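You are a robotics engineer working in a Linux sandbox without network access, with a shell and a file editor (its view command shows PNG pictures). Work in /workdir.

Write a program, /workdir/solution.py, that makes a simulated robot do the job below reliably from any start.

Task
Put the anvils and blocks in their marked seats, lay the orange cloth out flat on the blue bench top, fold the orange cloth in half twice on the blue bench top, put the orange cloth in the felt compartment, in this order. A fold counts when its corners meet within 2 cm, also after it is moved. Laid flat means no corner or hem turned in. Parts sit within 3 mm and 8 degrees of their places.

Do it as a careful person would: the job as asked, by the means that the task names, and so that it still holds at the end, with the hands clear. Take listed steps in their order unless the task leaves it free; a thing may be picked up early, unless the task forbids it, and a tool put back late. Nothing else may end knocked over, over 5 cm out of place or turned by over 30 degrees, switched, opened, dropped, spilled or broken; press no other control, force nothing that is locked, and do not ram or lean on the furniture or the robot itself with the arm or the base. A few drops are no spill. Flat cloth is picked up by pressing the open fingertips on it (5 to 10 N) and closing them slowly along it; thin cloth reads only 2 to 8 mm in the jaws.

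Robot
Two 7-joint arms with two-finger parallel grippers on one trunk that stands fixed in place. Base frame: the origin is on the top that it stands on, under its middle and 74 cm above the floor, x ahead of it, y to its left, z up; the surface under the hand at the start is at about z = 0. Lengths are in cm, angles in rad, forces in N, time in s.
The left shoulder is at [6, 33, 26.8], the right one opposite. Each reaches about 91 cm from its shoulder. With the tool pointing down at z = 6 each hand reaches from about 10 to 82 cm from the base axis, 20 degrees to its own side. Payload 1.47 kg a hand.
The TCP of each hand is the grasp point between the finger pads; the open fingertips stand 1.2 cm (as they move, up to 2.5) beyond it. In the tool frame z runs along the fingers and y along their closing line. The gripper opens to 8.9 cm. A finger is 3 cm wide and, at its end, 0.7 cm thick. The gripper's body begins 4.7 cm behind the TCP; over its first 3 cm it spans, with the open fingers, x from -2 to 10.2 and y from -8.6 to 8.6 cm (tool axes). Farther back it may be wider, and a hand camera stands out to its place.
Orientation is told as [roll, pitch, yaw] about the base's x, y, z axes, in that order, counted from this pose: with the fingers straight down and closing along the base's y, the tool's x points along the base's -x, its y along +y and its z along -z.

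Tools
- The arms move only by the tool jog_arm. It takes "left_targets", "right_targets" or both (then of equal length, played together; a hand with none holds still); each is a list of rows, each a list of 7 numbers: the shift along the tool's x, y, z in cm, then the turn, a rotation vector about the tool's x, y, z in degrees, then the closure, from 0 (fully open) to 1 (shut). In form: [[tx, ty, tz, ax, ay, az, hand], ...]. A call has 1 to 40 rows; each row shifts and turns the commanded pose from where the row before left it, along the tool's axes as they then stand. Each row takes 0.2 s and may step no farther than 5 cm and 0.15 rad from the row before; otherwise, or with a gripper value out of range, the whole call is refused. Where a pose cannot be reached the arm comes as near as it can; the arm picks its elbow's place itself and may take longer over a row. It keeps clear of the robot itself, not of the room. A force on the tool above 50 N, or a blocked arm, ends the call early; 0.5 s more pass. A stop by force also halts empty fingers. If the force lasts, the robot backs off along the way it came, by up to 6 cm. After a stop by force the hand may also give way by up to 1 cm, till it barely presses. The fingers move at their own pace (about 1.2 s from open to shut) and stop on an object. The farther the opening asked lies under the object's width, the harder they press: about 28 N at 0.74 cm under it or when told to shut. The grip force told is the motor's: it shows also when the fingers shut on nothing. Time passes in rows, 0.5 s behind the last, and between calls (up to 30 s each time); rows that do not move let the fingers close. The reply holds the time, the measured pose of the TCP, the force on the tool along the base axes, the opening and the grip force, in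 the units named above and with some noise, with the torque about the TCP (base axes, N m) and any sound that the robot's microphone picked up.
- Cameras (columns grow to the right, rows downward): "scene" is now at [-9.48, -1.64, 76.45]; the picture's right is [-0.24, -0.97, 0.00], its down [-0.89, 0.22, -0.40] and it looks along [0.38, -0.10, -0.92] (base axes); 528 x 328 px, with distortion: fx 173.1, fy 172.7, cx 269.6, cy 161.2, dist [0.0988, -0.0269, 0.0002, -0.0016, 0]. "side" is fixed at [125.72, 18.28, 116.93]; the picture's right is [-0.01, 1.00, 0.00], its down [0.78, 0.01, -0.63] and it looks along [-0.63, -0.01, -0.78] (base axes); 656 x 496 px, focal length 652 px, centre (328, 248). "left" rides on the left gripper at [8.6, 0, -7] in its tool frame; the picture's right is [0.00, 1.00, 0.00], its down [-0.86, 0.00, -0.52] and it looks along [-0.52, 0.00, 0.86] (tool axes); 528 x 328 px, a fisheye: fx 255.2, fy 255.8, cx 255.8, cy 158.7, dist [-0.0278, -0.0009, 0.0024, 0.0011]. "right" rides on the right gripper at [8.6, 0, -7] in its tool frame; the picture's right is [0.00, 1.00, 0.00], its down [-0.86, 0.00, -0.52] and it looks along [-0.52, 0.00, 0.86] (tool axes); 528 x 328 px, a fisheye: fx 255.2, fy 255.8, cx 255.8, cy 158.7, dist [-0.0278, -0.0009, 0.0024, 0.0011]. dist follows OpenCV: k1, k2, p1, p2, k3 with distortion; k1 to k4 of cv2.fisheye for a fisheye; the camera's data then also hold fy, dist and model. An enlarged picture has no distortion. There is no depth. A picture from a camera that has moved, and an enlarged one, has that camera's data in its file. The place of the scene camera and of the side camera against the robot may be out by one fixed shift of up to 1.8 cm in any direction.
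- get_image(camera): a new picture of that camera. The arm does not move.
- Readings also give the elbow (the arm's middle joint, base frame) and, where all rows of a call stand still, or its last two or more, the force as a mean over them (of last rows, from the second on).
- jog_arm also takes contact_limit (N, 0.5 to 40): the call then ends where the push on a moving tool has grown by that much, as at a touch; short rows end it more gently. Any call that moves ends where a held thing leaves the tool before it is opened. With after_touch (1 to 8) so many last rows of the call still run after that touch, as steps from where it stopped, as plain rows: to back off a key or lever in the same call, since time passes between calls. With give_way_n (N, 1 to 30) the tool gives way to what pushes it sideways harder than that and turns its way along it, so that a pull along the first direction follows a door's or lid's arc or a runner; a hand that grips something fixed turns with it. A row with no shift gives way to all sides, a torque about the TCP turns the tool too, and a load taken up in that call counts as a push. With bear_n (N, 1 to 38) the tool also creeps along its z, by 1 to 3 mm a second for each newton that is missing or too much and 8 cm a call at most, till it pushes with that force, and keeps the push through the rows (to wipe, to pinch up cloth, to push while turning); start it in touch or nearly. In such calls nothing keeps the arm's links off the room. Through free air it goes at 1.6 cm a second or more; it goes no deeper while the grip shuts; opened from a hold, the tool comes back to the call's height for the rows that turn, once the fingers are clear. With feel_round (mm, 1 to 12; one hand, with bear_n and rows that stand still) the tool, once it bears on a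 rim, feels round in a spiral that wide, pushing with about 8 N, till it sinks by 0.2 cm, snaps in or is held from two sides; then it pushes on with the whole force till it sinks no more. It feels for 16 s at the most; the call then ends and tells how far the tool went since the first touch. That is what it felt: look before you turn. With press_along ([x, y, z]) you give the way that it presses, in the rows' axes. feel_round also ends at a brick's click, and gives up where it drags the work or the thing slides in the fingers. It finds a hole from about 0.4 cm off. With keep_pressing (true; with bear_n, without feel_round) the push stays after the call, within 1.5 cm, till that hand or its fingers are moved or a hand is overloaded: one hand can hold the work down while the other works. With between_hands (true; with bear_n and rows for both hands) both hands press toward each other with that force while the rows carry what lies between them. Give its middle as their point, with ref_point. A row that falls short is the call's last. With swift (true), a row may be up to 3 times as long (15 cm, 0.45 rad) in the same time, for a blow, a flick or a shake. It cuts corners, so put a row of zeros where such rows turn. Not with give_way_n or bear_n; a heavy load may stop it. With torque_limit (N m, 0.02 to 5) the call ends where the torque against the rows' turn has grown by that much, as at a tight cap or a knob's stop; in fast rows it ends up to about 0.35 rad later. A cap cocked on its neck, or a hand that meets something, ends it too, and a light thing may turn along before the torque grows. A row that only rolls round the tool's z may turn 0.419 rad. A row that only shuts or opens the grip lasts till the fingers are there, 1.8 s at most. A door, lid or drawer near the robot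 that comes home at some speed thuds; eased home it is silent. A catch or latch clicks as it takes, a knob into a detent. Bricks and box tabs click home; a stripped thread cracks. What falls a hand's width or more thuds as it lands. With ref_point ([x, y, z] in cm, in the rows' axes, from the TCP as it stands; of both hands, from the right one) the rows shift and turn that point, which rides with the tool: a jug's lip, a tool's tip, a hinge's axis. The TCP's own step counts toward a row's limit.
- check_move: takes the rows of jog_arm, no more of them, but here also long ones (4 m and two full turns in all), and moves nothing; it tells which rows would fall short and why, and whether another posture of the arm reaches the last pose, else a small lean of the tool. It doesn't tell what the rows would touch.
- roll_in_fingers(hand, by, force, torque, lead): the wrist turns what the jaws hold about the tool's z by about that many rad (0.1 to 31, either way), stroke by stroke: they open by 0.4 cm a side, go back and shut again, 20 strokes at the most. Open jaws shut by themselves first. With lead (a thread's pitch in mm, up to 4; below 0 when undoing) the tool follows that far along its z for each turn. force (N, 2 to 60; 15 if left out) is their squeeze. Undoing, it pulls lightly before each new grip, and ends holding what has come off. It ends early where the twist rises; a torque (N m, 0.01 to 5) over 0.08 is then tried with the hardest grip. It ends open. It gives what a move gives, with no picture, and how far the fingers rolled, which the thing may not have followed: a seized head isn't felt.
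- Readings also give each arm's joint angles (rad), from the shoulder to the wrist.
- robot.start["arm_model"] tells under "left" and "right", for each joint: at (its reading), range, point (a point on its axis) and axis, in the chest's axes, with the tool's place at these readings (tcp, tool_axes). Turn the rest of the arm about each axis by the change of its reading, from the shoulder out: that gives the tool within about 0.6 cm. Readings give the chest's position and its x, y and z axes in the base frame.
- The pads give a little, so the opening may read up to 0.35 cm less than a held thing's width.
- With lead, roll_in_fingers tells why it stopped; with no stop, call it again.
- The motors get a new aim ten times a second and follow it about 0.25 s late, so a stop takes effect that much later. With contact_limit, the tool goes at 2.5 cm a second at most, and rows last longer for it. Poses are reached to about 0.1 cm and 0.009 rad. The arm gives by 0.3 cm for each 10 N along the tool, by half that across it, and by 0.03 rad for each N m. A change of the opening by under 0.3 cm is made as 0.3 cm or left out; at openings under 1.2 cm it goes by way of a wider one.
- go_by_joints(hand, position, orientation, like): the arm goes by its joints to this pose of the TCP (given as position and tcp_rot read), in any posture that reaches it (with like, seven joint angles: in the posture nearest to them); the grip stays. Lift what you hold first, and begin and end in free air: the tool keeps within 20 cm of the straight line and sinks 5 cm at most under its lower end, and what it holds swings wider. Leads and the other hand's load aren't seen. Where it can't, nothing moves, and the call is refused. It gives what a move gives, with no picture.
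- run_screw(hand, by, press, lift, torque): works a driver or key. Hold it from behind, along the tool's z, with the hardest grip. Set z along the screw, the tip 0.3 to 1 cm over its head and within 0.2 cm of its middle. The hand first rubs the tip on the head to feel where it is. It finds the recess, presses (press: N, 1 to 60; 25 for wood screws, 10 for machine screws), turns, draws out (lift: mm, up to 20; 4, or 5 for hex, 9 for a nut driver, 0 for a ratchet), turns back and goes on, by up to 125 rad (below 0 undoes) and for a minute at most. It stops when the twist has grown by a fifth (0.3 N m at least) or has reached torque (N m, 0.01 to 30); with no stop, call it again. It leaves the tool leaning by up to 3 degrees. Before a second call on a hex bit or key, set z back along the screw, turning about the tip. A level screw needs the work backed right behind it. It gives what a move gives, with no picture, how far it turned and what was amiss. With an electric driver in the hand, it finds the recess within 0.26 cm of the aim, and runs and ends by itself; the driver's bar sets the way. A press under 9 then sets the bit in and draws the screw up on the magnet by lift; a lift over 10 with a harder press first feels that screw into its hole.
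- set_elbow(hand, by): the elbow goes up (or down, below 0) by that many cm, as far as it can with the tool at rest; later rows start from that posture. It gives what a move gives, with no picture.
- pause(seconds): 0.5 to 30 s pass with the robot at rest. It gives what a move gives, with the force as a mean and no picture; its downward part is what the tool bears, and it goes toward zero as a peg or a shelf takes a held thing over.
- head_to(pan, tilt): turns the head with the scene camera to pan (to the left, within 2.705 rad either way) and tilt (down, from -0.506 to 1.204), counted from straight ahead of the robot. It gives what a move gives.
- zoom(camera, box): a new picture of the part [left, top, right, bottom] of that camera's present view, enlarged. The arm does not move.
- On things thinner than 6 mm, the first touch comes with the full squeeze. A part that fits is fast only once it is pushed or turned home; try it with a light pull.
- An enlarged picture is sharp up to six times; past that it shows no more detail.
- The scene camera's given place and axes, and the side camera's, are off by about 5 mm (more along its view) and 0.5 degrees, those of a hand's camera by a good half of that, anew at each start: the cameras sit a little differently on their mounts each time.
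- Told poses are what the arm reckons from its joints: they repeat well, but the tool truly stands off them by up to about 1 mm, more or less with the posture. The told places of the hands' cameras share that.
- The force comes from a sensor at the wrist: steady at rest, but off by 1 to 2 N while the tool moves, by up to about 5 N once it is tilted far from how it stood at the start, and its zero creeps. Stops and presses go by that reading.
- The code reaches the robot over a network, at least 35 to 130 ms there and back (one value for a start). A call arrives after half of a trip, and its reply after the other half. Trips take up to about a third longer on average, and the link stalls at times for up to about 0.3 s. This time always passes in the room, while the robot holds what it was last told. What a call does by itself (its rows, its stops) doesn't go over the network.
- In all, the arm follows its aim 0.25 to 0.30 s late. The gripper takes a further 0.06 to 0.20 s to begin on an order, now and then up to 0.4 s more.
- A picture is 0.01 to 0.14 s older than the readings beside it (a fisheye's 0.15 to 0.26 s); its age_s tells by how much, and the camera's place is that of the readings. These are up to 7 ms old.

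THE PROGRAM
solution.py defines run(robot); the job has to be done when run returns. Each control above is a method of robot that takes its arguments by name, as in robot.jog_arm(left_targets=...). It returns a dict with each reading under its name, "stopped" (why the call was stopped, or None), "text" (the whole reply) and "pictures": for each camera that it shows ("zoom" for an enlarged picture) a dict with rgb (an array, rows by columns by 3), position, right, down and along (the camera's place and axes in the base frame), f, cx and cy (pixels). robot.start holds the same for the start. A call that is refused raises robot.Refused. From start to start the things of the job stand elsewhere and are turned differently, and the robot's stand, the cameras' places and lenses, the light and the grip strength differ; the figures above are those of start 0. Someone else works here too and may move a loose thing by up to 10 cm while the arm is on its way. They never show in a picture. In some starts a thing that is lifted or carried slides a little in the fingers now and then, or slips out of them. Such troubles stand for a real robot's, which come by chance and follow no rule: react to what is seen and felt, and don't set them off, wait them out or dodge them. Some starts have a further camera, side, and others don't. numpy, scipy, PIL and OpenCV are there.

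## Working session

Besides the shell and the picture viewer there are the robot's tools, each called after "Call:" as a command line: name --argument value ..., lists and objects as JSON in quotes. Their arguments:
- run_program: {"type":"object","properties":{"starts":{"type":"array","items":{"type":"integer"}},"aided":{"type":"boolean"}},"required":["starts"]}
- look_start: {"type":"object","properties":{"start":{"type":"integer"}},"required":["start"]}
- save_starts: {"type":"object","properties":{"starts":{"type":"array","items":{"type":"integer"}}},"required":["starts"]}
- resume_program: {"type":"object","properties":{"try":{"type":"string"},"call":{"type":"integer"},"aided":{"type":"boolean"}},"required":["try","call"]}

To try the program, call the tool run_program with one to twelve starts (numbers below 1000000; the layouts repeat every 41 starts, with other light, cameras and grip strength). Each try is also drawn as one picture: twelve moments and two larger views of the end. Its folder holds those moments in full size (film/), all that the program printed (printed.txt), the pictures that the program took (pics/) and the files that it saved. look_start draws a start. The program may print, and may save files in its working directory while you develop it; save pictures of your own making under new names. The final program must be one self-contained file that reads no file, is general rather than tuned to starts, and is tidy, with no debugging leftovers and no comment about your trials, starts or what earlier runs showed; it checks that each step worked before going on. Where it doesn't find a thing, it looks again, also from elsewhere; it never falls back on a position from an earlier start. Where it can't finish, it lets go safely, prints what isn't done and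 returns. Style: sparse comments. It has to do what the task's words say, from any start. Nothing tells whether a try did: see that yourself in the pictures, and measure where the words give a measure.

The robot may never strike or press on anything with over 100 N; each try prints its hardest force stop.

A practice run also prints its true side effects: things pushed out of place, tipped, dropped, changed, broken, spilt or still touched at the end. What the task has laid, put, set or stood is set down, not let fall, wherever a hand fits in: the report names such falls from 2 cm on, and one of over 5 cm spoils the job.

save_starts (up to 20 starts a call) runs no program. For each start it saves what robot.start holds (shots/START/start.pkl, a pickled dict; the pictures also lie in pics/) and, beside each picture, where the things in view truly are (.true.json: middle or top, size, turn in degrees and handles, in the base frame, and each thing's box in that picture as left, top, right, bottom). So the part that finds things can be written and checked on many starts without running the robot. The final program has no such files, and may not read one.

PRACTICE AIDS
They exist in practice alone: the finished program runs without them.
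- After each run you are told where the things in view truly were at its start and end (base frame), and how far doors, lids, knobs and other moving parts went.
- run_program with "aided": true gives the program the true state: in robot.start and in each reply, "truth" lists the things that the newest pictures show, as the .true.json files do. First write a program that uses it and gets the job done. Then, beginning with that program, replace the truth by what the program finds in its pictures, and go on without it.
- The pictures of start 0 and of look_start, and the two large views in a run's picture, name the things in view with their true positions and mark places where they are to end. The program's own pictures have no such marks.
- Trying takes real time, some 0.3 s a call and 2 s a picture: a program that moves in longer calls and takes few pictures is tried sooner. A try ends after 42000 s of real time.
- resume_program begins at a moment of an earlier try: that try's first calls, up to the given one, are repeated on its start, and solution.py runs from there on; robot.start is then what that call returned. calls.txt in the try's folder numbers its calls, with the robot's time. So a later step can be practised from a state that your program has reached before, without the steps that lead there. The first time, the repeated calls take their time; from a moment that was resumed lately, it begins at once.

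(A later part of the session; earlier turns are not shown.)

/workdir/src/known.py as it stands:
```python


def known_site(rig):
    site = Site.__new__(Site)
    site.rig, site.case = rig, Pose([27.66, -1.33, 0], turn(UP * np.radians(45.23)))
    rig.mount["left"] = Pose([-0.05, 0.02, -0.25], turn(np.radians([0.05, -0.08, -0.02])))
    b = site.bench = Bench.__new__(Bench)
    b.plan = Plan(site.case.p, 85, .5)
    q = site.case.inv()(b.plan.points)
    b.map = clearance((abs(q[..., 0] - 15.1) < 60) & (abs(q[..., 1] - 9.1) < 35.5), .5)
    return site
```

```bash
cd /workdir; cat src/cloth.py
```

```text
CLOTH_SIDE = 30.7
LAYER = 0.11
FINGER_IN = 1.7
ON_HEM, BESIDE_HEM = 0.9, -0.35
V = dict(edge=True, gape=6.4, shift=0, off=0.5, yaw=110, slant=1.0)


def cloth_mask(view, site):
    """The cloth's pixels; against the wood of the case only its full colour tells it apart."""
    tones, pixels = colours(view.rgb), pixel_grid(view.size)[::2, ::2]
    ground = view.on_level(pixels, 0)
    felt = np.all([np.abs(site.case.inv()(view.on_level(pixels, z)) - FELT)[..., :2] < FELT_HALF - 0.3 for z in (FELT[2], CASE_TOP)], (0, 3))
    wood, near = (mask.repeat(2, 0).repeat(2, 1) for mask in
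                  (hidden(CASE.placed(site.case), view.pose.p, ground, 0.8) & ~felt, site.bench.depth(ground) > -60))
    plain = is_orange(view.rgb) & near & ~wood
    hue, saturation, value = np.median(tones[:, plain], 1) if plain.sum() > 3000 else (27, 0.72, 0.9)
    full = (np.abs(tones[0] - hue) < 5) & (tones[1] > 0.86 * saturation) & (tones[2] > 0.6 * value) & near
    return ndimage.binary_opening(plain | ndimage.binary_opening(full, np.ones((7, 7))), iterations=2)


class Outline:
    """The cloth's outline on the bench, anticlockwise in even steps; its marks are where it bends."""

    STEP = 0.25

    def __init__(self, view, pixels, z):
        points = view.on_level(pixels, z) * [1, 1, 0]
        if cv2.contourArea(np.float32(points[:, :2]), True) < 0:
            points = points[::-1]
        points = ndimage.gaussian_filter1d(points, 1.5, 0, mode="wrap")
        way = np.cumsum(norm(points - np.roll(points, 1, 0)))
        steps = np.arange(0, way[-1], self.STEP)
        self.points = np.array([np.interp(steps, way, c, period=way[-1]) for c in points.T]).T
        self.view, self.z = view, z
        self.area, self.middle = area(self.points), (self.points.min(0) + self.points.max(0)) / 2
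        ahead, behind = np.roll(self.points, -8, 0) - self.points, self.points - np.roll(self.points, 8, 0)
        bend = wrap(heading(ahead.T) - heading(behind.T))
        self.marks = np.flatnonzero((bend == ndimage.maximum_filter1d(bend, 21, mode="wrap")) & (bend > 0.3))
        self.corners = max(combinations(self.marks, 4), key=lambda four: area(self.at(four)), default=(0, 1, 2, 3))
        self.sides = list(zip(self.corners, np.roll(self.corners, -1)))

    def at(self, marks):
        return self.points[np.asarray(marks) % len(self.points)]

    def depth(self, point):
        return cv2.pointPolygonTest(np.float32(self.points[:, :2]), (float(point[0]), float(point[1])), True)

    def edges(self, mark, near=3, far=20):
        """The directions in which the outline leaves a mark, ahead and behind."""
        return unit(self.at([mark + far, mark - far]) - self.at([mark + near, mark - near]))

    def angle(self, mark, near=3, far=20):
        ahead, behind = self.edges(mark, near, far)
        return (heading(behind) - heading(ahead)) % (2 * np.pi)

    def shading(self, mark):
        """How unevenly the cloth is lit just inside a mark."""
        patch = self.at(mark) + (pixel_grid([30, 30]) * 0.1 + 0.6) @ self.edges(mark, 1, 14) + UP * self.z
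        tone = np.log(blur(sample(self.view.rgb, self.view.project(patch)).mean(-1), 1.5) + 5)
        return np.hypot(*np.gradient(tone, 0.1)).mean()

    def neatness(self, mark):
        """The log odds that a mark is one of the cloth's own corners, lying flat."""
        bluntness = max(self.angle(mark, 0, 5) - 1.85, 0)
        return 1.8 - 3.8 * bluntness - 2 * abs(self.angle(mark, 2, 12) - np.pi / 2) - 4 * self.shading(mark)

    def length(self, first, last):
        return norm(self.at(last) - self.at(first))

    def facing(self, first, last):
        return unit(np.cross(self.at(last) - self.at(first), UP))

    def stretch(self, first, last):
        return self.at(first + np.arange((last - first) % len(self.points) + 1))

    def waviness(self, first, last):
        return np.abs((self.stretch(first, last) - self.at(first)) @ self.facing(first, last)).max()

    def is_rectangle(self, long, short, tolerance):
        lengths = sorted(self.length(*side) for side in self.sides)
        return (np.abs(np.subtract(lengths, [short, short, long, long])).max() < tolerance
                and max(self.waviness(*side) for side in self.sides) < tolerance)

    def is_flat(self):
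        return (self.is_rectangle(CLOTH_SIDE, CLOTH_SIDE, 1.3) and self.area > 0.955 * CLOTH_SIDE ** 2
                and max(self.angle(mark, 0, 8) for mark in self.corners) < 1.95)


def upright_reach(height):
    return np.sqrt(62.5 ** 2 - height ** 2) + 7.4


def lean_to_reach(shoulder, tips, stretch=0.0):
    """How far, and which way, the fingers must lean outward to get to a place."""
    out = at_height(tips - shoulder, 0)
    return unit(out) * max(norm(out) - upright_reach(tips[2]) - stretch, 0) / 26


def hands_apart(tools, shoulders):
    balls, radii = np.array([[0, 0, -11], [0, 0, -22], [8, 0, -10]]), np.array([5.5, 5.0, 2.9])
    gaps = norm(tools["left"](balls)[:, None] - tools["right"](balls)) - radii - radii[:, None]
    forearms = [norm((np.linspace(tools[h].p, shoulders[h], 30) - tools[OTHER[h]](balls[1]))[:, :2]).min() for h in HANDS]
    return gaps.min() > 0.5 and min(forearms) > 10.5


def glide(waypoints, pace=3.4):
    """Stations along the waypoints, smoothed over the time of one swing of the hanging cloth."""
    way = np.r_[0, np.cumsum(norm(np.diff(waypoints, axis=0) * [1, 1, 1, 28, 3]) + 1e-6)]
    steps = np.clip(np.arange(-2, way[-1] // pace + 5) * way[-1] / (way[-1] // pace + 1), 0, way[-1])
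    return np.array([np.convolve(np.interp(steps, way, c), np.ones(4) / 4, "valid") for c in np.transpose(waypoints)]).T


class Hold:
    """One pinch, or two side by side, that move as one.

    A pinch is given by its mouth, where the inner finger stands, and the way from there to the outer finger.
    A station is the mouths' middle, the heading of that way, and how much each hand is still turned to its own.
    """

    def __init__(self, rig, pinches, cameras, gape, sweep=1, step=0.0):
        self.rig, self.hands, self.gape, self.sweep, self.step = rig, list(pinches), gape, sweep, step
        self.depth = gape + ON_HEM
        middle, outward = np.mean(list(pinches.values()), 0)
        line = pinches["left"][0] - middle if len(pinches) == 2 else np.cross(UP, outward)
        self.side = np.sign(np.cross(outward, line)[2])
        self.span, self.ground = 2 * norm(pinches["left"][0] - middle), middle[2]
        self.station = np.array([*middle, heading(line) - self.side * np.pi / 2, 1])
        self.yaws = {h: -camera * self.side * np.pi / 2 for h, camera in zip(pinches, cameras)}
        self.skews = {h: wrap(heading(way) - self.station[3]) for h, (_, way) in pinches.items()}
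        self.rise, self.descent, self.idle, self.neat, self.trusts = [], [], {}, False, {}

    def at(self, point, z, outward=None):
        spin = 0 if outward is None else wrap(heading(outward) - self.station[3])
        return np.array([*at_height(point, z), self.station[3] + spin, 0])

    def mouth(self, hand, station):
        return station[:3] + level(station[3] + self.side * np.pi / 2) * SIDE[hand] * self.span / 2

    def tools(self, station):
        tools = {}
        for h in self.hands:
            tips, yaw = self.mouth(h, station), station[3] + station[4] * self.skews[h] + self.yaws[h]
            tools[h] = tips_at(tips, tool_axes(yaw, lean_to_reach(self.rig.shoulder[h], tips)))
        return tools

    def jaws(self, hand, width):
        """The tool at the present station with both fingertips down; for reach it may only lean sideways."""
        facing = self.station[3] + self.station[4] * self.skews[hand]
        mouth, outward, sideways = self.mouth(hand, self.station), level(facing), level(facing + np.pi / 2)
        need = max((lean_to_reach(self.rig.shoulder[hand], mouth + outward * by, 0.7) for by in (0, self.sweep * self.gape / 2)), key=norm)
        roll = np.clip(need @ need / (need @ sideways + 1e-9), -0.6, 0.6)
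        axes = tool_axes(facing + self.yaws[hand], sideways * roll - outward * self.step / (self.gape + 0.7))
        return tips_at(mouth + outward * self.sweep * width / 2 + UP * (1.4 * abs(roll) + self.step / 2), axes, width)

    def hang(self, top):
        shares = [[0, 0, 0.1, 0, 0], [0.1, 0.1, 0.35, 0.1, 0.3], [0.75, 0.75, 1, 0.9, 1], [1] * 5]
        self.rise = list(self.station + (top - self.station) * shares)
        return self

    def lay(self, end, forward, drop, travel):
        """Plan to hang the cloth up, drop long, and to draw it out over travel to the end."""
        steep = min(drop - 6, travel - 11)
        self.descent = [self.at(end - forward * left, z, forward) for left, z in ((steep + 4, steep + 3), (3, 3), (0, 2.5))]
        return self.hang(self.at(end - forward * travel, drop + 4.5, forward))

    def feasible(self, obstacles):
        rig, stations = self.rig, glide([self.station, *self.rise, *self.descent], 6)
        path = [{h: self.jaws(h, self.gape) for h in self.hands}] + [self.tools(s) for s in stations]
        for h, tool in path[0].items():
            twists = np.unwrap([rig.wrist_turn(h, tools[h]) for tools in path])
            leans = [norm(tool_lean(tools[h].R)) for tools in path]
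            nearest = min(norm((tools[h].p - rig.shoulder[h])[:2]) for tools in path)
            if np.abs(twists).max() > (2.8 if self.span > 16 else 2.97) or leans[0] > 0.36 or max(leans) > 0.7 or nearest < 25.5:
                debug("no", h, np.abs(twists).max(), leans[0], max(leans), nearest)
                return False
            if gap(obstacles, tool(gripper_points(self.gape)) + UP * 0.8) < 0.5:
                debug("no", h, "gap")
                return False
        return len(self.hands) == 1 or all(hands_apart(tools, rig.shoulder) for tools in path)


class ClothWork:
    """Looking at the cloth, pinching it, carrying it and setting it down."""

    def __init__(self, site):
        self.site, self.rig = site, site.rig
        self.along, self.across = site.case.R[:, 0], site.case.R[:, 1]
        self.obstacles = CASE.placed(site.case) + ROBOT_FEET
        shoulder = site.case.inv()(self.rig.shoulder["right"])
        self.middle = site.case([max(shoulder[0] + 55.5, 17) + CLOTH_SIDE / 2, shoulder[1] + 7, 0])
        self.brink = -21 - np.median(site.bench.depth([self.place(along, -21) for along in range(-30, -10, 4)]))
        self.last_seen, self.missed = self.place(6, -5), []
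        debug("brink", self.brink, site.case.inv()(self.middle))

    def place(self, along, across):
        return self.middle + along * self.along + across * self.across

    def way(self, degrees):
        return level(heading(self.along) + np.radians(degrees))

    def look_from_above(self, middle, radius):
        rig, height = self.rig, min(1.6 * radius + 6, 45)
        out = at_height(middle + (0.3 * height - 6.5) * self.across - rig.shoulder["left"], 0)
        over = at_height(rig.shoulder["left"] + unit(out) * np.clip(norm(out), 22, upright_reach(height)), height)
        aside = self.site.case([-8 if norm(middle - self.site.case.p) < 16 else 4, -19, 21])
        goals = {"left": Pose(over, tool_axes(heading(-self.across))), "right": Pose(aside, tool_axes(heading(self.way(225))))}
        if not rig.move({h: rig.route(h, goal, 10) for h, goal in goals.items()}, FULL_OPEN, step=4.8, swing=0.14, rest=2):
            for hand in HANDS[::-1]:
                rig.travel(hand, goals[hand])
        return rig.close_up("left", at_height(middle, 0), radius)

    def look(self, radius=25, z=0.2):
        """The cloth's whole outline, looked for first where it was left."""
        spots = [self.last_seen, self.place(12, -8), self.site.case(FELT), self.place(5, 18), self.place(28, 5)]
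        for _ in range(8):
            if not spots:
                break
            view = self.look_from_above(spots.pop(0), radius)
            found = blobs(cloth_mask(view, self.site))
            outline = found and Outline(view, found[0], z)
            if outline and outline.area > 40:
                debug("look", dict(keep=1, view=view, outline=outline.points, case=self.site.case, z=z), outline.area, np.array([(outline.length(*s), outline.waviness(*s), outline.angle(s[0], 0, 8)) for s in outline.sides]).T.round(1).tolist(), cloth_truth(self))
                self.last_seen = outline.middle
                if in_sight(view, outline.points + UP * z, 4).mean() > 0.995:
                    return outline
                spots.insert(0, outline.middle)
            radius = 29
        raise Trouble("the cloth was not found")

    def first_feasible(self, holds):
        for hold in holds:
            if sum(norm(hold.station[:3] - place) < 1.5 for place in self.missed) < 2 and hold.feasible(self.obstacles):
                return hold

    def touch_down(self, hold, width, routes):
        """Follow the routes down until the fingertips just bear."""
        rig = self.rig
        hold.idle = {h: rig.force(h)[2] for h in hold.hands}
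        if not rig.move(routes, width, step=4.8, swing=0.14, rest=2):
            raise Trouble("the fingers did not get down to the bench")
        for _ in range(3):
            light = [h for h in hold.hands if rig.force(h)[2] - hold.idle[h] < 1]
            if light:
                rig.stroke({h: [UP * -0.18] * 3 for h in light}, [width] * 3)
        debug("down", {h: (rig.force(h), np.array(rig.state[h + "_wrist_torque"]) @ rig.pose(h).R) for h in hold.hands}, list(hold.idle.values()))

    def knead(self, hold, widths, force, shifts=None):
        """Work the jaws under a steady push while each inner fingertip keeps its place, but for the shifts."""
        rig, ways = self.rig, {}
        for h in hold.hands:
            start = hold.jaws(h, rig.opening[h]).p + UP * 0.05 * (force + hold.idle[h] - rig.force(h)[2])
            ways[h] = np.array([hold.jaws(h, width).p - start for width in widths]) + (shifts[h] if shifts else 0)
        rig.stroke(ways, list(widths))

    def pinch(self, hold, least=1.1, strokes=1):
        """Press the open fingertips on the cloth and close them along it, so that it rises between them in a ridge."""
        rig, tools = self.rig, {h: hold.jaws(h, hold.gape) for h in hold.hands}
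        self.missed.append(hold.station[:3].copy())
        self.touch_down(hold, hold.gape, {h: rig.route(h, tool.shifted(UP * 3), 11) + [tool.shifted(UP * z) for z in (1.6, 0.8, 0.3, -0.08)]
                                          for h, tool in tools.items()})
        closing = np.r_[np.linspace(hold.gape, 0, int(2 * hold.gape) + 1), 0, 0]
        for stroke in range(strokes):
            if stroke:
                lifts = np.outer([0.4, 0.8, 1.3, 1.5, 1.5, 1.5, 1.0, 0.5, 0.2], UP)
                self.knead(hold, [1.2, 1.2, 2] + [hold.gape] * 6, 9, dict.fromkeys(tools, lifts))
                debug("hand", dict(keep=1, view=rig.close_up("right", hold.mouth("right", hold.station), 5)), cloth_truth(self))
            self.knead(hold, closing, 9)
< truncated lines 270-378 >
...d.span)
        return hold.lay(self.place(overhang / 2, 1) + 14 * forward, forward, drop, 35)

    def rough_holds(self, outline):
        """Two-handed holds on a cloth that is still doubled, those first that are most likely on one hem."""
        trust, edges = {m: self.trust(outline, m) for m in outline.marks}, []
        for a, b in product(outline.marks, repeat=2):
            length, way = outline.length(a, b), len(outline.stretch(a, b)) * outline.STEP
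            if 17 < length < CLOTH_SIDE + 2.5 and way < min(1.5 * length, CLOTH_SIDE + 9) and max(trust[a], trust[b]) > 0.4:
                whole = np.exp(-((CLOTH_SIDE - length) / 7) ** 2 - outline.waviness(a, b) / 3)
                if len(self.held) < 2 or any(norm(outline.at([a, b]) - place).min() > 7 for place, _ in self.held):
                    edges.append((trust[a] + trust[b] + max(trust[a], trust[b]) + 1.2 * whole, a, b))
        for merit, a, b in sorted(edges, reverse=True):
            if merit > max(edges)[0] - 0.9:
                for hold in self.edge_holds(outline, a, b, 4.0):
                    hold.neat = min(outline.neatness(a), outline.neatness(b)) > 0.3 and outline.length(a, b) > CLOTH_SIDE - 2
                    edge = hold.neat and hold.side < 0 and V["edge"]
                    debug("note", hold, "R" + "-+"[int(hold.side < 0)] + "e" * int(edge), merit, hold.trusts, self.site.case.inv()(outline.at([a, b]))[:, :2].ravel(), hold.span, max(edges)[0])
                    yield self.ironed(hold) if edge else self.on_bench(hold)

    def ironed(self, hold):
        outward = -hold.side * self.across
        return self.over_brink(hold, outward, CLOTH_SIDE - hold.depth, [hold.at(self.place(0, v), z, outward) for v, z in ((5, 4), (12, 2.5))])

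    def hem_holds(self, outline, tries):
        """Holds on a hem of a cloth that lies nearly open. Taking the hem next to the case turns it a quarter round each time."""
        options = []
        for side in outline.sides:
            neatness = min(outline.neatness(side[0]), outline.neatness(side[1]), 1)
            merit = neatness - 0.6 * max(abs(outline.length(*side) - CLOTH_SIDE) - 1, 0) - 0.8 * outline.facing(*side) @ self.along
            for hold in self.edge_holds(outline, *side, 3.5):
                hold.neat = True
                options.append((max(merit, -1) - 0.3 * hold.side * tries + 0.01 * merit, hold))
        for merit, hold in sorted(options, key=lambda option: -option[0]):
            if hold.side < 0 and (V["edge"] or tries > 1):
                debug("note", hold, "He", merit, np.degrees(hold.station[3] - heading(self.along)), hold.span)
                yield self.ironed(hold)
            debug("note", hold, "H" + "-+"[int(hold.side < 0)], merit, np.degrees(hold.station[3] - heading(self.along)), hold.span)
            yield self.on_bench(hold)

    def tighten(self, hold):
        """Draw the hands apart until the cloth is taut between them or a whole hem long."""
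        rig, full = self.rig, CLOTH_SIDE - 2 * FINGER_IN
        if len(hold.hands) == 2 and hold.span < full - 1:
            hold.span = full
            taut = not self.follow(hold, [hold.station], contact_limit=3.5)
            tips = [rig.pose(h)([0, 0, tip_reach(0)]) for h in HANDS]
            hold.span = norm(tips[0] - tips[1]) - 0.5 * taut
            debug("tightened", taut, hold.span, {h: (rig.force(h), rig.width(h)) for h in HANDS})

    def lay_out(self, hold):
        debug("ACT", *hold.note)
        self.pinch(hold)
        self.trail, self.held = None, []
        single = max(self.rig.width(h) for h in hold.hands) < 2.5 * LAYER
        self.carry(hold, hold.rise[:-1])
        self.tighten(hold)
        self.carry(hold, hold.rise[-1:] + hold.descent)
        if hold.neat and single:
            self.land(hold)
            self.unpinch(hold, hold.gape + 1.2)
        else:
            self.follow(hold, glide([hold.station, hold.at(hold.station[:3] - 0.6 * level(hold.station[3]), 1.3)]))
            self.let_go()
        self.trail = unit(at_height(hold.rise[-1] - hold.station, 0))
        self.held = [(hold.mouth(h, hold.station) - 3 * self.trail, trust) for h, trust in hold.trusts.items()]
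        self.last_seen = hold.station[:3] + (12 if len(hold.hands) == 1 else 9) * self.trail

    def spread(self, usable):
        """Lay the cloth out until it is flat and usable gives a hold on it."""
        doubled, opened = 0, 0
        for _ in range(30):
            outline = self.look()
            hold = outline.is_flat() and usable(outline)
            if hold:
                return hold
            if outline.area > 0.78 * CLOTH_SIDE ** 2:
                opened += 1
                hold = opened <= 7 and self.first_feasible(self.hem_holds(outline, opened))
            elif outline.area > 0.31 * CLOTH_SIDE ** 2 or self.held:
                doubled += 1
                hold = doubled <= 5 and self.first_feasible(self.rough_holds(outline))
            if not hold:
                doubled, opened, hold = 0, 0, self.first_feasible(self.single_holds(outline))
            if not hold:
                raise Trouble("the cloth is out of reach")
            try:
                self.lay_out(hold)
            except Trouble as trouble:
                debug("TROUBLE", str(trouble))
                self.let_go()
        raise Trouble("the cloth would not lie flat")


class Folding(Spreading):
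    """Spreads the cloth, folds it twice and lays it on the felt."""

    TRAIN = 24.1

    def first_holds(self, outline):
        outward = -self.across
        side = max(outline.sides, key=lambda side: outline.facing(*side) @ self.way(-80))
        half, hem = outline.length(*side) / 2 + 0.2 - FINGER_IN, self.place(-1, -5)
        hold = Hold(self.rig, {h: self.side_pinch(outline, side, SIDE[h] * half, 3.5 + ON_HEM) for h in HANDS}, (1, 1), 3.5)
        if V["edge"]:
            yield self.over_brink(hold, outward, CLOTH_SIDE - hold.depth, [self.turning_point(hold, hem, outward)])
        yield self.doubling(hold, hem, outward)

    def turning_point(self, hold, hem, outward):
        return hold.at(hem - outward * (self.TRAIN - hold.depth), 12, outward)

    def doubling(self, hold, hem, outward):
        """Plan to hang the cloth up and to draw it backward until its free end lies at hem."""
        hold.descent = [hold.at(hem - outward * 9, 12, outward), self.turning_point(hold, hem, outward)]
        return hold.hang(hold.at(hem + outward * 9, CLOTH_SIDE + 3.7 - hold.depth, outward))

    def side_pinch(self, outline, side, offset, depth):
        """A pinch across one side of the outline, offset along it from its middle."""
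        outward, points = outline.facing(*side), outline.stretch(*side)
        spot = outline.at(side).mean(0) + np.cross(UP, outward) * offset
        near = points[np.argsort(norm(np.cross(points - spot, outward)))[:10]]
        return spot + outward * (((near - spot) @ outward).max() - depth), outward

    def second_holds(self, outline, gape, shift):
        """Take the strip across its middle, so that its halves hang together, and lay them down as one."""
        near, far = (max(outline.sides, key=lambda side: outline.facing(*side) @ way) for way in (-self.along, self.along))
        ends = [self.side_pinch(outline, side, sense * V["off"], 0) for side, sense in ((near, 1), (far, -1))]
        outward = unit(ends[0][1] - ends[1][1])
        hold = Hold(self.rig, {"left": ((ends[0][0] + ends[1][0]) / 2 + outward * shift, outward)}, [1], gape, sweep=0)
        drop, yaw = (CLOTH_SIDE - gape) / 2, V["yaw"]
        wipe = ((-15, -3, drop + 6), (-17, -7, drop), (-17, -7, 2), (-13, 0, 1.5), (0, 13, 1.5))
        top, *hold.descent = (hold.at(self.place(7 + u * V["slant"], self.brink + v), z, self.way(yaw)) for u, v, z in wipe)
        bend = ((8, 18, 115), (5, 24, 135), (-2, 28, 160), (-11, 29, 180))
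        hold.descent += [hold.at(self.place(u, self.brink + v), 1.1, self.way(a)) for u, v, a in bend]
        hold.rise = [hold.at(hold.station[:3], drop + 6), top]
        yield hold

    def free_corner(self, hand, guess, outward, sideways):
        """Where a corner of the cloth's free end lies, and how much of it is cut off."""
        view = self.rig.close_up(hand, guess, 7)
        points = view.on_level(np.argwhere(cloth_mask(view, self.site))[::3, ::-1], 0.2)
        points = points[~hidden(self.obstacles + view.fingers, view.pose.p, points, 0.3)] - guess
        a, b = (points[(np.abs(points) < 6).all(1)] @ np.transpose([outward, sideways])).T
        if len(a) < 200:
            return guess, np.inf
        ahead = np.percentile(a, 99.9)
        aside = np.percentile(b[a > ahead - 3], 99.8)
        cut = ahead + aside - np.percentile(a + b, 99.98)
        debug("corner", dict(keep=1, view=view), hand, self.site.case.inv()(guess + ahead * outward + aside * sideways), ahead, aside, cut, cloth_truth(self))
        return guess + ahead * outward + aside * sideways, cut

    def free_end(self, hold, distance):
        """The two corners that lie about that far before the pinches, or None if they are not lying straight."""
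        outward, corners = level(hold.station[3]), {}
        for h in HANDS:
            sideways = np.cross(UP, outward) * hold.side * SIDE[h]
            guess = at_height(hold.mouth(h, hold.station), 0) + outward * distance + sideways * FINGER_IN
            corners[h], cut = self.free_corner(h, guess, outward * np.sign(distance), sideways)
            if cut > 1.3 or norm(corners[h] - guess) > 4:
                return None
        return corners if abs(norm(corners["left"] - corners["right"]) - hold.span - 2 * FINGER_IN) < 1.6 else None

    def double_over(self, hold, short, height):
        """Lay the free half down backward, then bring the held end forward over it, but for the last bit."""
        self.trail, self.held = None, []
        for way_up in (hold.rise, hold.rise[-2:], hold.rise[-2:]):
            self.carry(hold, way_up + hold.descent, rest=3)
            corners = self.free_end(hold, self.TRAIN - hold.depth)
            if corners:
                break
            debug("ACT", "re")
        else:
            self.follow(hold, glide([hold.station, hold.at(hold.station[:3] - 6 * level(hold.station[3]), 1.3)]))
            raise Trouble("the cloth's free end would not lie straight")
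        hem, outward = sum(corners.values()) / 2, unit(np.cross(corners["left"] - corners["right"], UP)) * hold.side
        left = hold.depth + short
        self.carry(hold, [hold.at(hem - outward * by, z, outward) for by, z in ((left + 7, 11), (left + 1.5, 4.5), (left, height))], 2.2)
        self.trail, self.last_seen = outward, hem - outward * CLOTH_SIDE / 4

    def first_fold(self, hold):
        debug("ACT", "f1")
        self.pinch(hold)
        self.double_over(hold, -1.4, 2.0)
        self.land(hold)
        self.unpinch(hold, hold.gape + 0.2)
        return self.checked(self.look(20, 0.3), CLOTH_SIDE)

    def checked(self, outline, length):
        debug("FOLDED", fold_error(length))
        if not outline.is_rectangle(length, CLOTH_SIDE / 2, 1.9):
            raise Trouble("the cloth's layers do not lie evenly")
        return outline

    def pinch_layers(self, outline, holds, layers, length):
        """Pinch all layers at an edge, from beside it; both fingertips must bear, so the slant is varied."""
        for inset, step in ((BESIDE_HEM, 0.9), (BESIDE_HEM, 0.6)):
            self.missed = []
            hold = self.first_feasible(holds(outline, inset, step * LAYER * 4))
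            if not hold:
                raise Trouble("the folded cloth is out of reach")
            try:
                self.pinch(hold, layers)
                return hold
            except Trouble as trouble:
                debug("TROUBLE", str(trouble))
            outline = self.checked(self.look(length / 2 + 5, outline.z), length)
        raise Trouble("the fingers did not catch all layers of the cloth")

    def drop_ridge(self, hold):
        """Open so that the pinched ridge falls forward."""
        way = [level(hold.station[3]) * a + UP * z for a, z in ((0.01, 0), (0.2, 0), (0.8, 0), (1.6, 0), (2.4, 0.1), (3.2, 0.4), (4, 1.4), (4.3, 4))]
        self.rig.stroke(dict.fromkeys(hold.hands, way), [4.5] * len(way))

    def second_fold(self, outline):
        debug("ACT", "f2")
        hold = self.first_feasible(self.second_holds(outline, V["gape"], V["shift"]))
        self.pinch(hold)
        debug("hand", dict(keep=1, view=self.rig.picture("left")), self.site.case.inv()(hold.station[:3]), cloth_truth(self))
        self.carry(hold, hold.rise + hold.descent[:2])
        self.carry(hold, hold.descent[2:4], 2.8)
        self.carry(hold, hold.descent[4:])
        self.drop_ridge(hold)
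        self.trail = -level(hold.station[3])
        self.last_seen = hold.station[:3] + 5 * self.trail
        return self.checked(self.look(14, 0.5), CLOTH_SIDE / 2)

    def spine_holds(self, outline, inset, step):
        """Take the packet by its closed edge, turn that toward the case and draw it over the wall onto the felt."""
        side = min(outline.sides, key=lambda side: outline.facing(*side) @ self.trail)
        felt, middle = self.site.case(FELT), outline.at(outline.corners).mean(0)
        for camera in (1, -1):
            hold = Hold(self.rig, {"left": self.side_pinch(outline, side, 0, 3.8 + inset)}, [camera], 3.8, step=step)
            lead, spin = norm(hold.station[:3] - middle), wrap(heading(-self.along) - hold.station[3])
            for s in np.linspace(0, 1, 7):
                outward = level(hold.station[3] + spin * s)
                hold.rise.append(hold.at(middle + (felt + 25 * self.along - middle) * s + outward * lead, 1.2, outward))
            hold.descent = [hold.at(felt + self.along * by, z, -self.along) for by, z in ((16, 7.5), (3, 7), (-lead - 1.5, FELT[2] + 0.8))]
            yield hold

    def stow(self, outline):
        debug("ACT", "st")
        hold = self.pinch_layers(outline, self.spine_holds, 1.1, CLOTH_SIDE / 2)
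        self.trail = None
        self.carry(hold, hold.rise, 3)
        self.carry(hold, hold.descent, 2)
        self.let_go()
        self.last_seen = self.site.case(FELT)
        outline = self.checked(self.look(14, FELT[2] + 0.5), CLOTH_SIDE / 2)
        debug("STOWED", np.abs(self.site.case.inv()(outline.points) - FELT).max(0), fold_error(15))
        if np.any(np.abs(self.site.case.inv()(outline.points) - FELT)[:, :2] > FELT_HALF + 0.3):
            raise Trouble("the cloth is not inside the felt compartment")

    def run(self):
        for _ in range(6):
            hold = self.spread(lambda outline: self.first_feasible(self.first_holds(outline)))
            try:
                return self.stow(self.second_fold(self.first_fold(hold)))
            except Trouble as trouble:
                debug("TROUBLE", str(trouble))
                self.let_go()
        raise Trouble("the cloth could not be folded and put away")
```

```bash
cd /workdir; cat src/exp8.py; cat src/base.py; cat src/build.sh build.sh 2>/dev/null; cat bx.sh src/bx.sh 2>/dev/null
```

```text
class Trial(Folding):
    def second_fold(self, outline):
        rig, gape = self.rig, V["g"]
        near = max(outline.sides, key=lambda side: outline.facing(*side) @ -self.along)
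        hold = Hold(rig, {h: self.side_pinch(outline, near, -(SIDE[h] * 6.05 + 0.3), gape + ON_HEM) for h in HANDS}, (1, -1), gape)
        outward, start = level(hold.station[3]), hold.station[:3].copy()
        self.pinch(hold, 1.1, 2)
        debug("hand", dict(keep=1, view=rig.close_up("right", hold.mouth("right", hold.station), 5)), self.site.case.inv()(hold.station[:3]), cloth_truth(self))
        half = CLOTH_SIDE / 2 - hold.depth
        self.carry(hold, [hold.at(start + outward * 3, 7, outward), hold.at(self.place(-22, 2), 13, outward)], 2.2, rest=2)
        c = np.array(truth("orange cloth")["own_corners"])
        if norm(c[1] - c[2]) > 4.5:
            raise Trouble("dropped")
        corners = self.free_end(hold, -22)
        hem, outward = sum(corners.values()) / 2, unit(np.cross(corners["left"] - corners["right"], UP)) * hold.side
        self.carry(hold, [hold.at(hem + outward * (hold.depth + by), z, outward) for by, z in ((11, 12), (5, 9), (1.2, 4.5), (-0.3, 1.3))], 1.8, rest=2)
        self.free_end(hold, -hold.depth)
        way = [-outward * a + UP * z for a, z in ((0.01, 0), (0.3, 0), (0.8, 0), (1.0, 0.5), (1.0, 2), (0.5, 4.5), (-2, 5.5))]
        rig.stroke(dict.fromkeys(hold.hands, way), [3.0] * len(way))
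        debug("hand", dict(keep=1, view=rig.picture("right")), cloth_truth(self))
        hold.station = hold.at(hold.station[:3] + outward * 3.4, 0.3)
        hold.sweep = -1
        for _ in range(2):
            self.touch_down(hold, 0, {h: [hold.jaws(h, 0).shifted(UP * z) for z in (5, 4.5, 4, 3, 1.6, 0.8, 0.3, 0)] for h in HANDS})
            self.knead(hold, np.r_[0, np.linspace(1.2, 5, 6), 5], 5)
            debug("hand", dict(keep=1, view=rig.picture("right")), cloth_truth(self))
            self.knead(hold, np.r_[np.linspace(5.6, 8.9, 6), [8.9] * 5], 5, dict.fromkeys(HANDS, np.outer([0] * 8 + [0.6, 2, 4], UP)))
            debug("hand", dict(keep=1, view=rig.picture("right")), cloth_truth(self))
            if fold_error(15)[1] < 2:
                break
        self.trail, self.last_seen = -outward, hem + outward * 7.5
        return self.checked(self.look(14, 0.5), CLOTH_SIDE / 2)


def run(robot):
    rig = DEV["rig"] = Rig(robot)
    DEV["limit"] = 1300
    robot.start["pictures"]["side"] = robot.get_image(camera="side")["pictures"]["side"]
    try:
        V.update(g=3.9)
        job = Trial(known_site(rig))
        job.last_seen = job.site.case([32, 2, 0])
        outline = job.second_fold(job.look(20, 0.3))
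        if fold_error(15)[1] < 2.5:
            job.stow(outline)
    except (Exception, OutOfTime):
        debug("CRASH", traceback.format_exc()[-900:])
from itertools import combinations, product

import cv2
import numpy as np
from scipy import ndimage
from scipy.optimize import least_squares
from scipy.spatial.transform import Rotation

HANDS = ("left", "right")
OTHER = {"left": "right", "right": "left"}
SIDE = {"left": 1, "right": -1}
UP = np.array([0.0, 0.0, 1.0])
TOOL_DOWN = np.diag([-1.0, 1.0, -1.0])
CAMERA_AT = np.array([8.6, 0.0, -7.0])
CAMERA_TILT = np.radians(31.1)
FULL_OPEN = 8.9


class Trouble(Exception):
    """A step did not work out."""


def unit(v):
    v = np.asarray(v, float)
    return v / np.maximum(np.linalg.norm(v, axis=-1, keepdims=True), 1e-12)


def norm(v):
    return np.linalg.norm(v, axis=-1)


def turn(rotvec):
    return Rotation.from_rotvec(rotvec).as_matrix()


def rotvec(R):
    return Rotation.from_matrix(R).as_rotvec()


def heading(v):
    return np.arctan2(v[1], v[0])


def level(angle):
    return np.array([np.cos(angle), np.sin(angle), 0.0])


def wrap(angle):
    return (angle + np.pi) % (2 * np.pi) - np.pi


def at_height(p, z):
    return np.array([p[0], p[1], z], float)


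class Pose:
    def __init__(self, p=(0, 0, 0), R=np.eye(3)):
        self.p, self.R = np.array(p, float), np.array(R, float)

    def __call__(self, points):
        return np.asarray(points, float) @ self.R.T + self.p

    def __matmul__(self, other):
        return Pose(self(other.p), self.R @ other.R)

    def inv(self):
        return Pose(-self.R.T @ self.p, self.R.T)

    def shifted(self, by):
        return Pose(self.p + by, self.R)


def tip_reach(width):
    """How far the fingertips stand beyond the TCP; they swing on 5.5 cm links."""
    return np.sqrt(5.5 ** 2 - (3.55 - (FULL_OPEN - width) / 2) ** 2) - 3.0


def tool_axes(yaw, lean=(0, 0, 0)):
    """Tool turned by yaw, with its fingers leaning from straight down toward the level vector lean (rad)."""
    return turn(np.cross(lean, UP)) @ turn(UP * yaw) @ TOOL_DOWN


def tool_yaw(R):
    return np.arctan2(-R[1, 0] - R[0, 1], R[1, 1] - R[0, 0])


def tool_lean(R):
    return unit(at_height(R[:, 2], 0)) * (np.pi - tilt_of(R))


def tilt_of(R):
    return np.arccos(np.clip(R[2, 2], -1, 1))


class View:
    """A picture with its camera."""

    def __init__(self, picture, mount=Pose(), fingers=()):
        self.rgb, self.fingers, self.tone = picture["rgb"], fingers, None
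        axes = np.array([picture["right"], picture["down"], picture["along"]], float).T
        self.told = Pose(picture["position"], Rotation.from_matrix(axes).as_matrix())
        self.pose = self.told @ mount
        self.f = np.array([picture["f"], picture.get("fy", picture["f"])], float)
        self.centre = np.array([picture["cx"], picture["cy"]], float)
        self.size = np.array(self.rgb.shape[1::-1])
        self.lens = None
        if picture.get("model"):
            k = picture["dist"]
            if picture["model"] == "fisheye":
                a = np.linspace(0, 1.5, 400)
                self.lens = np.tan(a), a * (1 + k[0] * a ** 2 + k[1] * a ** 4 + k[2] * a ** 6 + k[3] * a ** 8)
            else:
                r = np.linspace(0, 1.9, 400)
                self.lens = r, np.maximum.accumulate(r * (1 + k[0] * r ** 2 + k[1] * r ** 4 + k[4] * r ** 6))

    def project(self, points):
        q = (np.asarray(points, float) - self.pose.p) @ self.pose.R
        xy = q[..., :2] / np.maximum(q[..., 2:], 1e-3)
        if self.lens:
            r = np.maximum(norm(xy), 1e-9)
            xy = xy * (np.interp(r, *self.lens, right=50) / r)[..., None]
        return xy * self.f + self.centre

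    def rays(self, pixels):
        xy = (np.asarray(pixels, float) - self.centre) / self.f
        if self.lens:
            r = np.maximum(norm(xy), 1e-9)
            xy = xy * (np.interp(r, *self.lens[::-1]) / r)[..., None]
        return unit(np.concatenate([xy, np.ones_like(xy[..., :1])], -1) @ self.pose.R.T)

    def on_level(self, pixels, z):
        d = self.rays(pixels)
        return self.pose.p + d * (z - self.pose.p[2]) / np.minimum(d[..., 2:], -1e-3)

    def inside(self, pixels, margin=0):
        return np.all((pixels >= margin) & (pixels <= self.size - 1 - margin), -1)


class Rig:
    """The two arms and their cameras, moved by poses in the base frame."""

    def __init__(self, robot):
        self.robot = robot
        self.state = dict(robot.start)
        self.opening = {h: self.width(h) if self.state[h + "_finger_force"] < 5 else 0.0 for h in HANDS}
        self.mount = {h: Pose() for h in (*HANDS, "scene", "side")}
        self.shoulder = {"left": np.array([6, 33, 26.8]), "right": np.array([6, -33, 26.8])}
        self.lens = {}

    def note(self, reply):
        self.state.update(reply)
        return reply

    def pose(self, hand):
        R = Rotation.from_euler("xyz", self.state[hand + "_tcp_rot"]).as_matrix() @ TOOL_DOWN
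        return Pose(self.state[hand + "_position"], R)

    def width(self, hand):
        return self.state[hand + "_width"]

    def force(self, hand):
        return np.array(self.state[hand + "_ft_force"], float)

    def fingers(self):
        return [solid.placed(self.pose(h)) for h in HANDS for solid in gripper_solids(self.width(h))]

    def last_joint(self, hand):
        return self.state[hand + "_joint angles"][6] * SIDE[hand]

    def wrist_turn(self, hand, pose):
        """The tool's yaw counted from the middle of the last joint's range."""
        return wrap(tool_yaw(pose.R) - heading(pose([0, 0, -25]) - self.shoulder[hand]) - np.pi)

    def path(self, hand, goals, step, swing, counts=None):
        """Poses from the present one through the goals, never turning the wrist through its stop."""
        start = self.pose(hand)
        twist = self.last_joint(hand) + wrap(self.wrist_turn(hand, start) - self.last_joint(hand))
        legs = []
        for i, goal in enumerate(goals):
            yaw0, lean0, lean1 = tool_yaw(start.R), tool_lean(start.R), tool_lean(goal.R)
            spin = wrap(tool_yaw(goal.R) - yaw0)
            change = self.wrist_turn(hand, goal) - twist
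            if abs(spin) > 0.3 or norm(goal.p - start.p) > 15:
                spin = change + wrap(spin - change)
            twist += spin + wrap(change - spin)
            n = counts[i] if counts else int(max(1, np.ceil(norm(goal.p - start.p) / step),
                                                 np.ceil(np.hypot(spin, 1.3 * norm(lean1 - lean0)) / swing)))
            legs.append([Pose(start.p + (goal.p - start.p) * s, tool_axes(yaw0 + spin * s, lean0 + (lean1 - lean0) * s))
                         for s in np.arange(1, n + 1) / n])
            start = goal
        return legs

    def rows(self, start, poses, openings):
        out = []
        for pose, opening in zip(poses, openings):
            step = start.inv() @ pose
            closure = float(np.clip(1 - opening / FULL_OPEN, 0, 1))
            out.append([*step.p.tolist(), *np.degrees(rotvec(step.R)).tolist(), closure])
            start = pose
        return out

    def jog(self, rows, **options):
        for i in range(0, len(next(iter(rows.values()))), 40):
            reply = self.note(self.robot.jog_arm(**{h + "_targets": r[i:i + 40] for h, r in rows.items()}, **options))
            debug("jog", {h: self.pose(h).p for h in rows}, (reply["stopped"] or "")[:90], reply["text"][:200] * ("out of reach" in reply["text"]))
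            if reply["stopped"] or "out of reach" in reply["text"]:
                return False
        return True

    def move(self, goals, opening=None, step=4.0, swing=0.125, rest=0, **options):
        """Take each hand in goals through its poses, together; tells whether they came through."""
        goals = {h: [g] if isinstance(g, Pose) else list(g) for h, g in goals.items()}
        counts = np.max([[len(leg) for leg in self.path(h, g, step, swing)] for h, g in goals.items()], 0).tolist()
        rows = {}
        for h, g in goals.items():
            poses = sum(self.path(h, g, step, swing, counts), []) + g[-1:] * rest
            self.opening[h] = self.opening[h] if opening is None else opening
            rows[h] = self.rows(self.pose(h), poses, [self.opening[h]] * len(poses))
        return self.jog(rows, **options)

    def stroke(self, shifts, openings, **options):
        """Shift the hands from where they were last sent, a row for each shift, so that a push is kept up."""
        rows = {}
        for h, way in shifts.items():
            rows[h] = self.rows(self.pose(h), [self.pose(h).shifted(by) for by in way], openings)
            self.opening[h] = openings[-1]
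        return self.jog(rows, **options)

    def route(self, hand, goal, height=16.0):
        """Up, across and down to the goal."""
        ends = self.pose(hand), goal
        return [Pose(at_height(end.p, max(end.p[2], height)), end.R) for end in ends] + [goal]

    def travel(self, hand, goal, opening=None):
        if self.move({hand: self.route(hand, goal)}, opening, rest=2):
            return
        if not self.state["stopped"]:
            self.unbend(hand)
        if not self.move({hand: self.route(hand, goal, 22)}, opening, rest=2):
            raise Trouble(f"the {hand} hand was stopped on its way")

    def unbend(self, hand):
        """Bring an arm that has run out of reach back to an easy posture."""
        out = at_height(self.pose(hand).p - self.shoulder[hand], 0)
        place = self.shoulder[hand] + unit(out) * np.clip(norm(out) - 10, 30, 50)
        try:
            self.note(self.robot.go_by_joints(hand=hand, position=place.tolist(), orientation=[0, 0, float(wrap(heading(out) + np.pi))],
                                              like=list(self.robot.start[hand + "_joint angles"])))
            debug("unbent", self.state["text"][:300])
        except self.robot.Refused as refusal:
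            print(refusal)

    def park(self, hand):
        outward = 0.7 * SIDE[hand]
        place = self.shoulder[hand] + 30 * level(outward) + 2 * UP
        if norm(self.pose(hand).p - place) > 3:
            self.travel(hand, Pose(place, tool_axes(outward + np.pi + np.clip(self.last_joint(hand), -2.4, 2.4))))

    def reaches(self, hand, goals):
        poses = sum(self.path(hand, goals, 12.0, 0.5), [])
        try:
            reply = self.robot.check_move(**{hand + "_targets": self.rows(self.pose(hand), poses, [4.0] * len(poses))})
        except self.robot.Refused as refusal:
            debug("refused", str(refusal))
            return False
        debug("check", reply["text"][:300])
        return "fall short" not in reply["text"]

    def grip(self, hand, opening, rows=1, rest=0):
        openings = np.linspace(self.opening[hand], opening, rows + 1)[1:].tolist() + [opening] * rest
        return self.stroke({hand: np.zeros((len(openings), 3))}, openings)

    def picture(self, camera):
        picture = self.note(self.robot.get_image(camera=camera))["pictures"][camera]
        view = View(picture, self.mount[camera], self.fingers())
        if camera in HANDS:
            self.lens[camera] = View(picture)
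            self.lens[camera].pose = self.pose(camera).inv() @ view.told
        return view

    def close_up(self, hand, point, radius):
        """An enlarged picture of a ball round the point."""
        if hand not in self.lens:
            self.picture(hand)
        lens = self.lens[hand]
        q = self.pose(hand).inv()(point)
        half = min(lens.f[0] * np.arctan(radius / norm(q - lens.pose.p)), lens.size[1] / 2 - 1)
        middle = np.clip(lens.project(q), half, lens.size - 1 - half)
        box = np.round([*(middle - half), *(middle + half)]).astype(int).tolist()
        picture = self.note(self.robot.zoom(camera=hand, box=box))["pictures"]["zoom"]
        return View(picture, self.mount[hand], self.fingers())


def camera_pose(target, distance, yaw, slant=0.0):
    """Tool pose whose camera looks at target, heading yaw, slant rad up from straight down."""
    R = tool_axes(yaw, level(yaw) * (slant - CAMERA_TILT))
    sight = level(yaw) * np.sin(slant) - UP * np.cos(slant)
    return Pose(np.asarray(target) - sight * distance - R @ CAMERA_AT, R)


def tips_at(point, R, width=0.0):
    return Pose(np.asarray(point) - R[:, 2] * tip_reach(width), R)
#!/bin/bash
# usage: build.sh main-file [more modules]
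cd /workdir/src
m=$1
C=""; [ -f cloth.py ] && C=cloth.py
cat base.py shapes.py vision.py survey.py parts.py $C devhooks.py $m.py > ../solution.py
python -m pyflakes ../solution.py 2>/dev/null || python -m py_compile ../solution.py
#!/bin/bash
cd /workdir; cat src/known.py src/$1.py > src/_x.py; ./build.sh _x
```

```bash
cd /workdir; sed -n 262,385p src/cloth.py
```

```text
                                          for h, tool in tools.items()})
        closing = np.r_[np.linspace(hold.gape, 0, int(2 * hold.gape) + 1), 0, 0]
        for stroke in range(strokes):
            if stroke:
                lifts = np.outer([0.4, 0.8, 1.3, 1.5, 1.5, 1.5, 1.0, 0.5, 0.2], UP)
                self.knead(hold, [1.2, 1.2, 2] + [hold.gape] * 6, 9, dict.fromkeys(tools, lifts))
                debug("hand", dict(keep=1, view=rig.close_up("right", hold.mouth("right", hold.station), 5)), cloth_truth(self))
            self.knead(hold, closing, 9)
            debug("closed", [(rig.width(h), rig.force(h)[2]) for h in tools])
        rig.stroke(dict.fromkeys(tools, np.outer([0.4, 1.0, 1.7], UP)), [0] * 3)
        hold.station[2] += 1.2
        debug("pinched", [rig.width(h) for h in tools], [round(float(norm(tool_lean(t.R))), 2) for t in tools.values()])
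        if min(rig.width(h) for h in tools) < least * LAYER:
            self.land(hold, 0)
            self.unpinch(hold, hold.gape)
            raise Trouble("the fingers did not catch the cloth")
        self.missed = []

    def unpinch(self, hold, width):
        """Open under a push, which draws the pinched ridge flat again."""
        lifts = np.outer([0] * 9 + [0.6, 2, 4], UP)
        self.knead(hold, np.r_[0, np.linspace(1.2, width, 6), [width] * 5], 5, dict.fromkeys(hold.hands, lifts))

    def holds(self, hand):
        return self.rig.opening[hand] == 0 and self.rig.width(hand) > 0.6 * LAYER

    def follow(self, hold, stations, **options):
        path = [hold.tools(s) for s in stations]
        arrived = self.rig.move({h: [tools[h] for tools in path] for h in hold.hands}, step=4.9, swing=0.145, **options)
        hold.station = stations[-1 if arrived else np.argmin([norm(tools["left"].p - self.rig.pose("left").p) for tools in path])]
        return arrived

    def carry(self, hold, waypoints, pace=3.4, **options):
        if not self.follow(hold, glide([hold.station, *waypoints], pace), **options) or not all(map(self.holds, hold.hands)):
            debug("lost", hold.station, [self.rig.width(h) for h in hold.hands])
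            self.put_down(hold)
            raise Trouble("the cloth did not stay in the fingers")
        debug("peek", self, hold.station[:3], [self.rig.width(h) for h in hold.hands])

    def put_down(self, hold):
        """Lower what is still held onto the free part of the bench."""
        if any(map(self.holds, hold.hands)):
            spot = hold.station[:3] if hold.station[2] < 13 else self.place(0, 10)
            self.follow(hold, glide([hold.station, hold.at(spot, min(hold.station[2], 8)), hold.at(spot, 1.5)]))
        self.last_seen = hold.station[:3]

    def land(self, hold, back=0.6):
        """Set the pinches down a little backward, so that the edge before them lies outward."""
        way = UP * (hold.station[2] - hold.ground) + back * level(hold.station[3])
        hold.station = hold.station - np.r_[way, 0, 0]
        self.touch_down(hold, 0, {h: [hold.jaws(h, 0).shifted(way * s - UP * 0.03) for s in (0.75, 0.45, 0.2, 0)] for h in hold.hands})

    def let_go(self):
        hands = [h for h in HANDS if self.rig.opening[h] == 0]
        if hands:
            self.rig.stroke(dict.fromkeys(hands, np.outer([0.02, 0.04, 0.06, 0.08, 0.1, 0.12, 1, 3], UP)), [6.0] * 8)


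class Spreading(ClothWork):
    """Opens the cloth out by hanging it up and drawing it out on the bench, again and again."""

    def __init__(self, site):
        super().__init__(site)
        self.trail, self.held = None, []

    def trust(self, outline, mark):
        """How likely a mark is at one of the cloth's own corners; the one that hung lowest always is."""
        odds = outline.neatness(mark) - 0.5
        if self.trail is not None:
            odds += 2.5 * np.exp(((outline.at(mark) - outline.points) @ self.trail).min() / 4)
        former = [0.75 * trust for place, trust in self.held if mark == min(outline.marks, key=lambda m: norm(outline.at(m) - place))]
        return max([1 / (1 + np.exp(-odds))] + former)

    def single_holds(self, outline):
        """Pinches for the left hand: at the corners that look best, else anywhere on the cloth."""
        spots = []
        for trust, mark in sorted(((self.trust(outline, m), m) for m in outline.marks), reverse=True):
            inward = unit(outline.edges(mark).sum(0))
            spots.append((trust, outline.at(mark) + inward * 5.8, -inward))
        inner = [p for p in Plan(outline.middle, 15, 2.5).points.reshape(-1, 3) if outline.depth(p) > 2]
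        for point in sorted(inner, key=outline.depth, reverse=True):
            spots += [(0, at_height(point, z), way) for z in (0, FELT[2]) for way in (self.along, self.across)]
        for (trust, mouth, outward), camera in product(spots, (1, -1)):
            if outline.depth(mouth) > 1:
                hold = Hold(self.rig, {"left": (mouth, outward)}, [camera], 4.3)
                hold.trusts = {"left": trust}
                debug("note", hold, "D", trust, self.site.case.inv()(mouth))
                yield hold.lay(self.place(15, 16), self.way(48), 36, 43)

    def corner_pinch(self, outline, mark, leaving, chord, sense, depth):
        """The pinch next to a mark on the edge that leaves it."""
        along = level(heading(chord) + np.clip(wrap(heading(leaving) - heading(chord)), -0.6, 0.6))
        inward = np.cross(UP, along) * sense
        for shift in np.arange(FINGER_IN - 0.2, 7, 0.5):
            mouth = outline.at(mark) + along * shift + inward * depth
            if outline.depth(mouth) > 0.4:
                break
        return mouth, -inward

    def edge_holds(self, outline, first, last, gape):
        """The ways to take the outline's stretch between two marks by its ends."""
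        chord = outline.at(last) - outline.at(first)
        pinches = [self.corner_pinch(outline, first, outline.edges(first)[0], chord, 1, gape + ON_HEM),
                   self.corner_pinch(outline, last, outline.edges(last)[1], -chord, -1, gape + ON_HEM)]
        for order, cameras in product((1, -1), ((1, 1), (-1, 1), (1, -1))):
            hold = Hold(self.rig, dict(zip(HANDS, pinches[::order])), cameras, gape)
            hold.trusts = {h: self.trust(outline, mark) for h, mark in zip(HANDS, (first, last)[::order])}
            yield hold

    def over_brink(self, hold, outward, drop, end):
        """Plan to hang the cloth beside the bench and to draw it up over the edge, which wipes its lower hem straight."""
        hold.descent = [hold.at(self.place(0, self.brink + by), z, outward) for by, z in ((-5, drop), (-5, drop - 8), (4, 0.7 * drop - 5))] + end
        return hold.hang(hold.at(self.place(0, self.brink - 2), drop + 4, outward))

    def on_bench(self, hold):
        forward, overhang = -hold.side * self.across, max(hold.span + 2 * FINGER_IN - CLOTH_SIDE, 0)
        drop = np.hypot(CLOTH_SIDE - hold.depth, CLOTH_SIDE - hold.span)
        return hold.lay(self.place(overhang / 2, 1) + 14 * forward, forward, drop, 35)

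    def rough_holds(self, outline):
        """Two-handed holds on a cloth that is still doubled, those first that are most likely on one hem."""
        trust, edges = {m: self.trust(outline, m) for m in outline.marks}, []
        for a, b in product(outline.marks, repeat=2):
            length, way = outline.length(a, b), len(outline.stretch(a, b)) * outline.STEP
```

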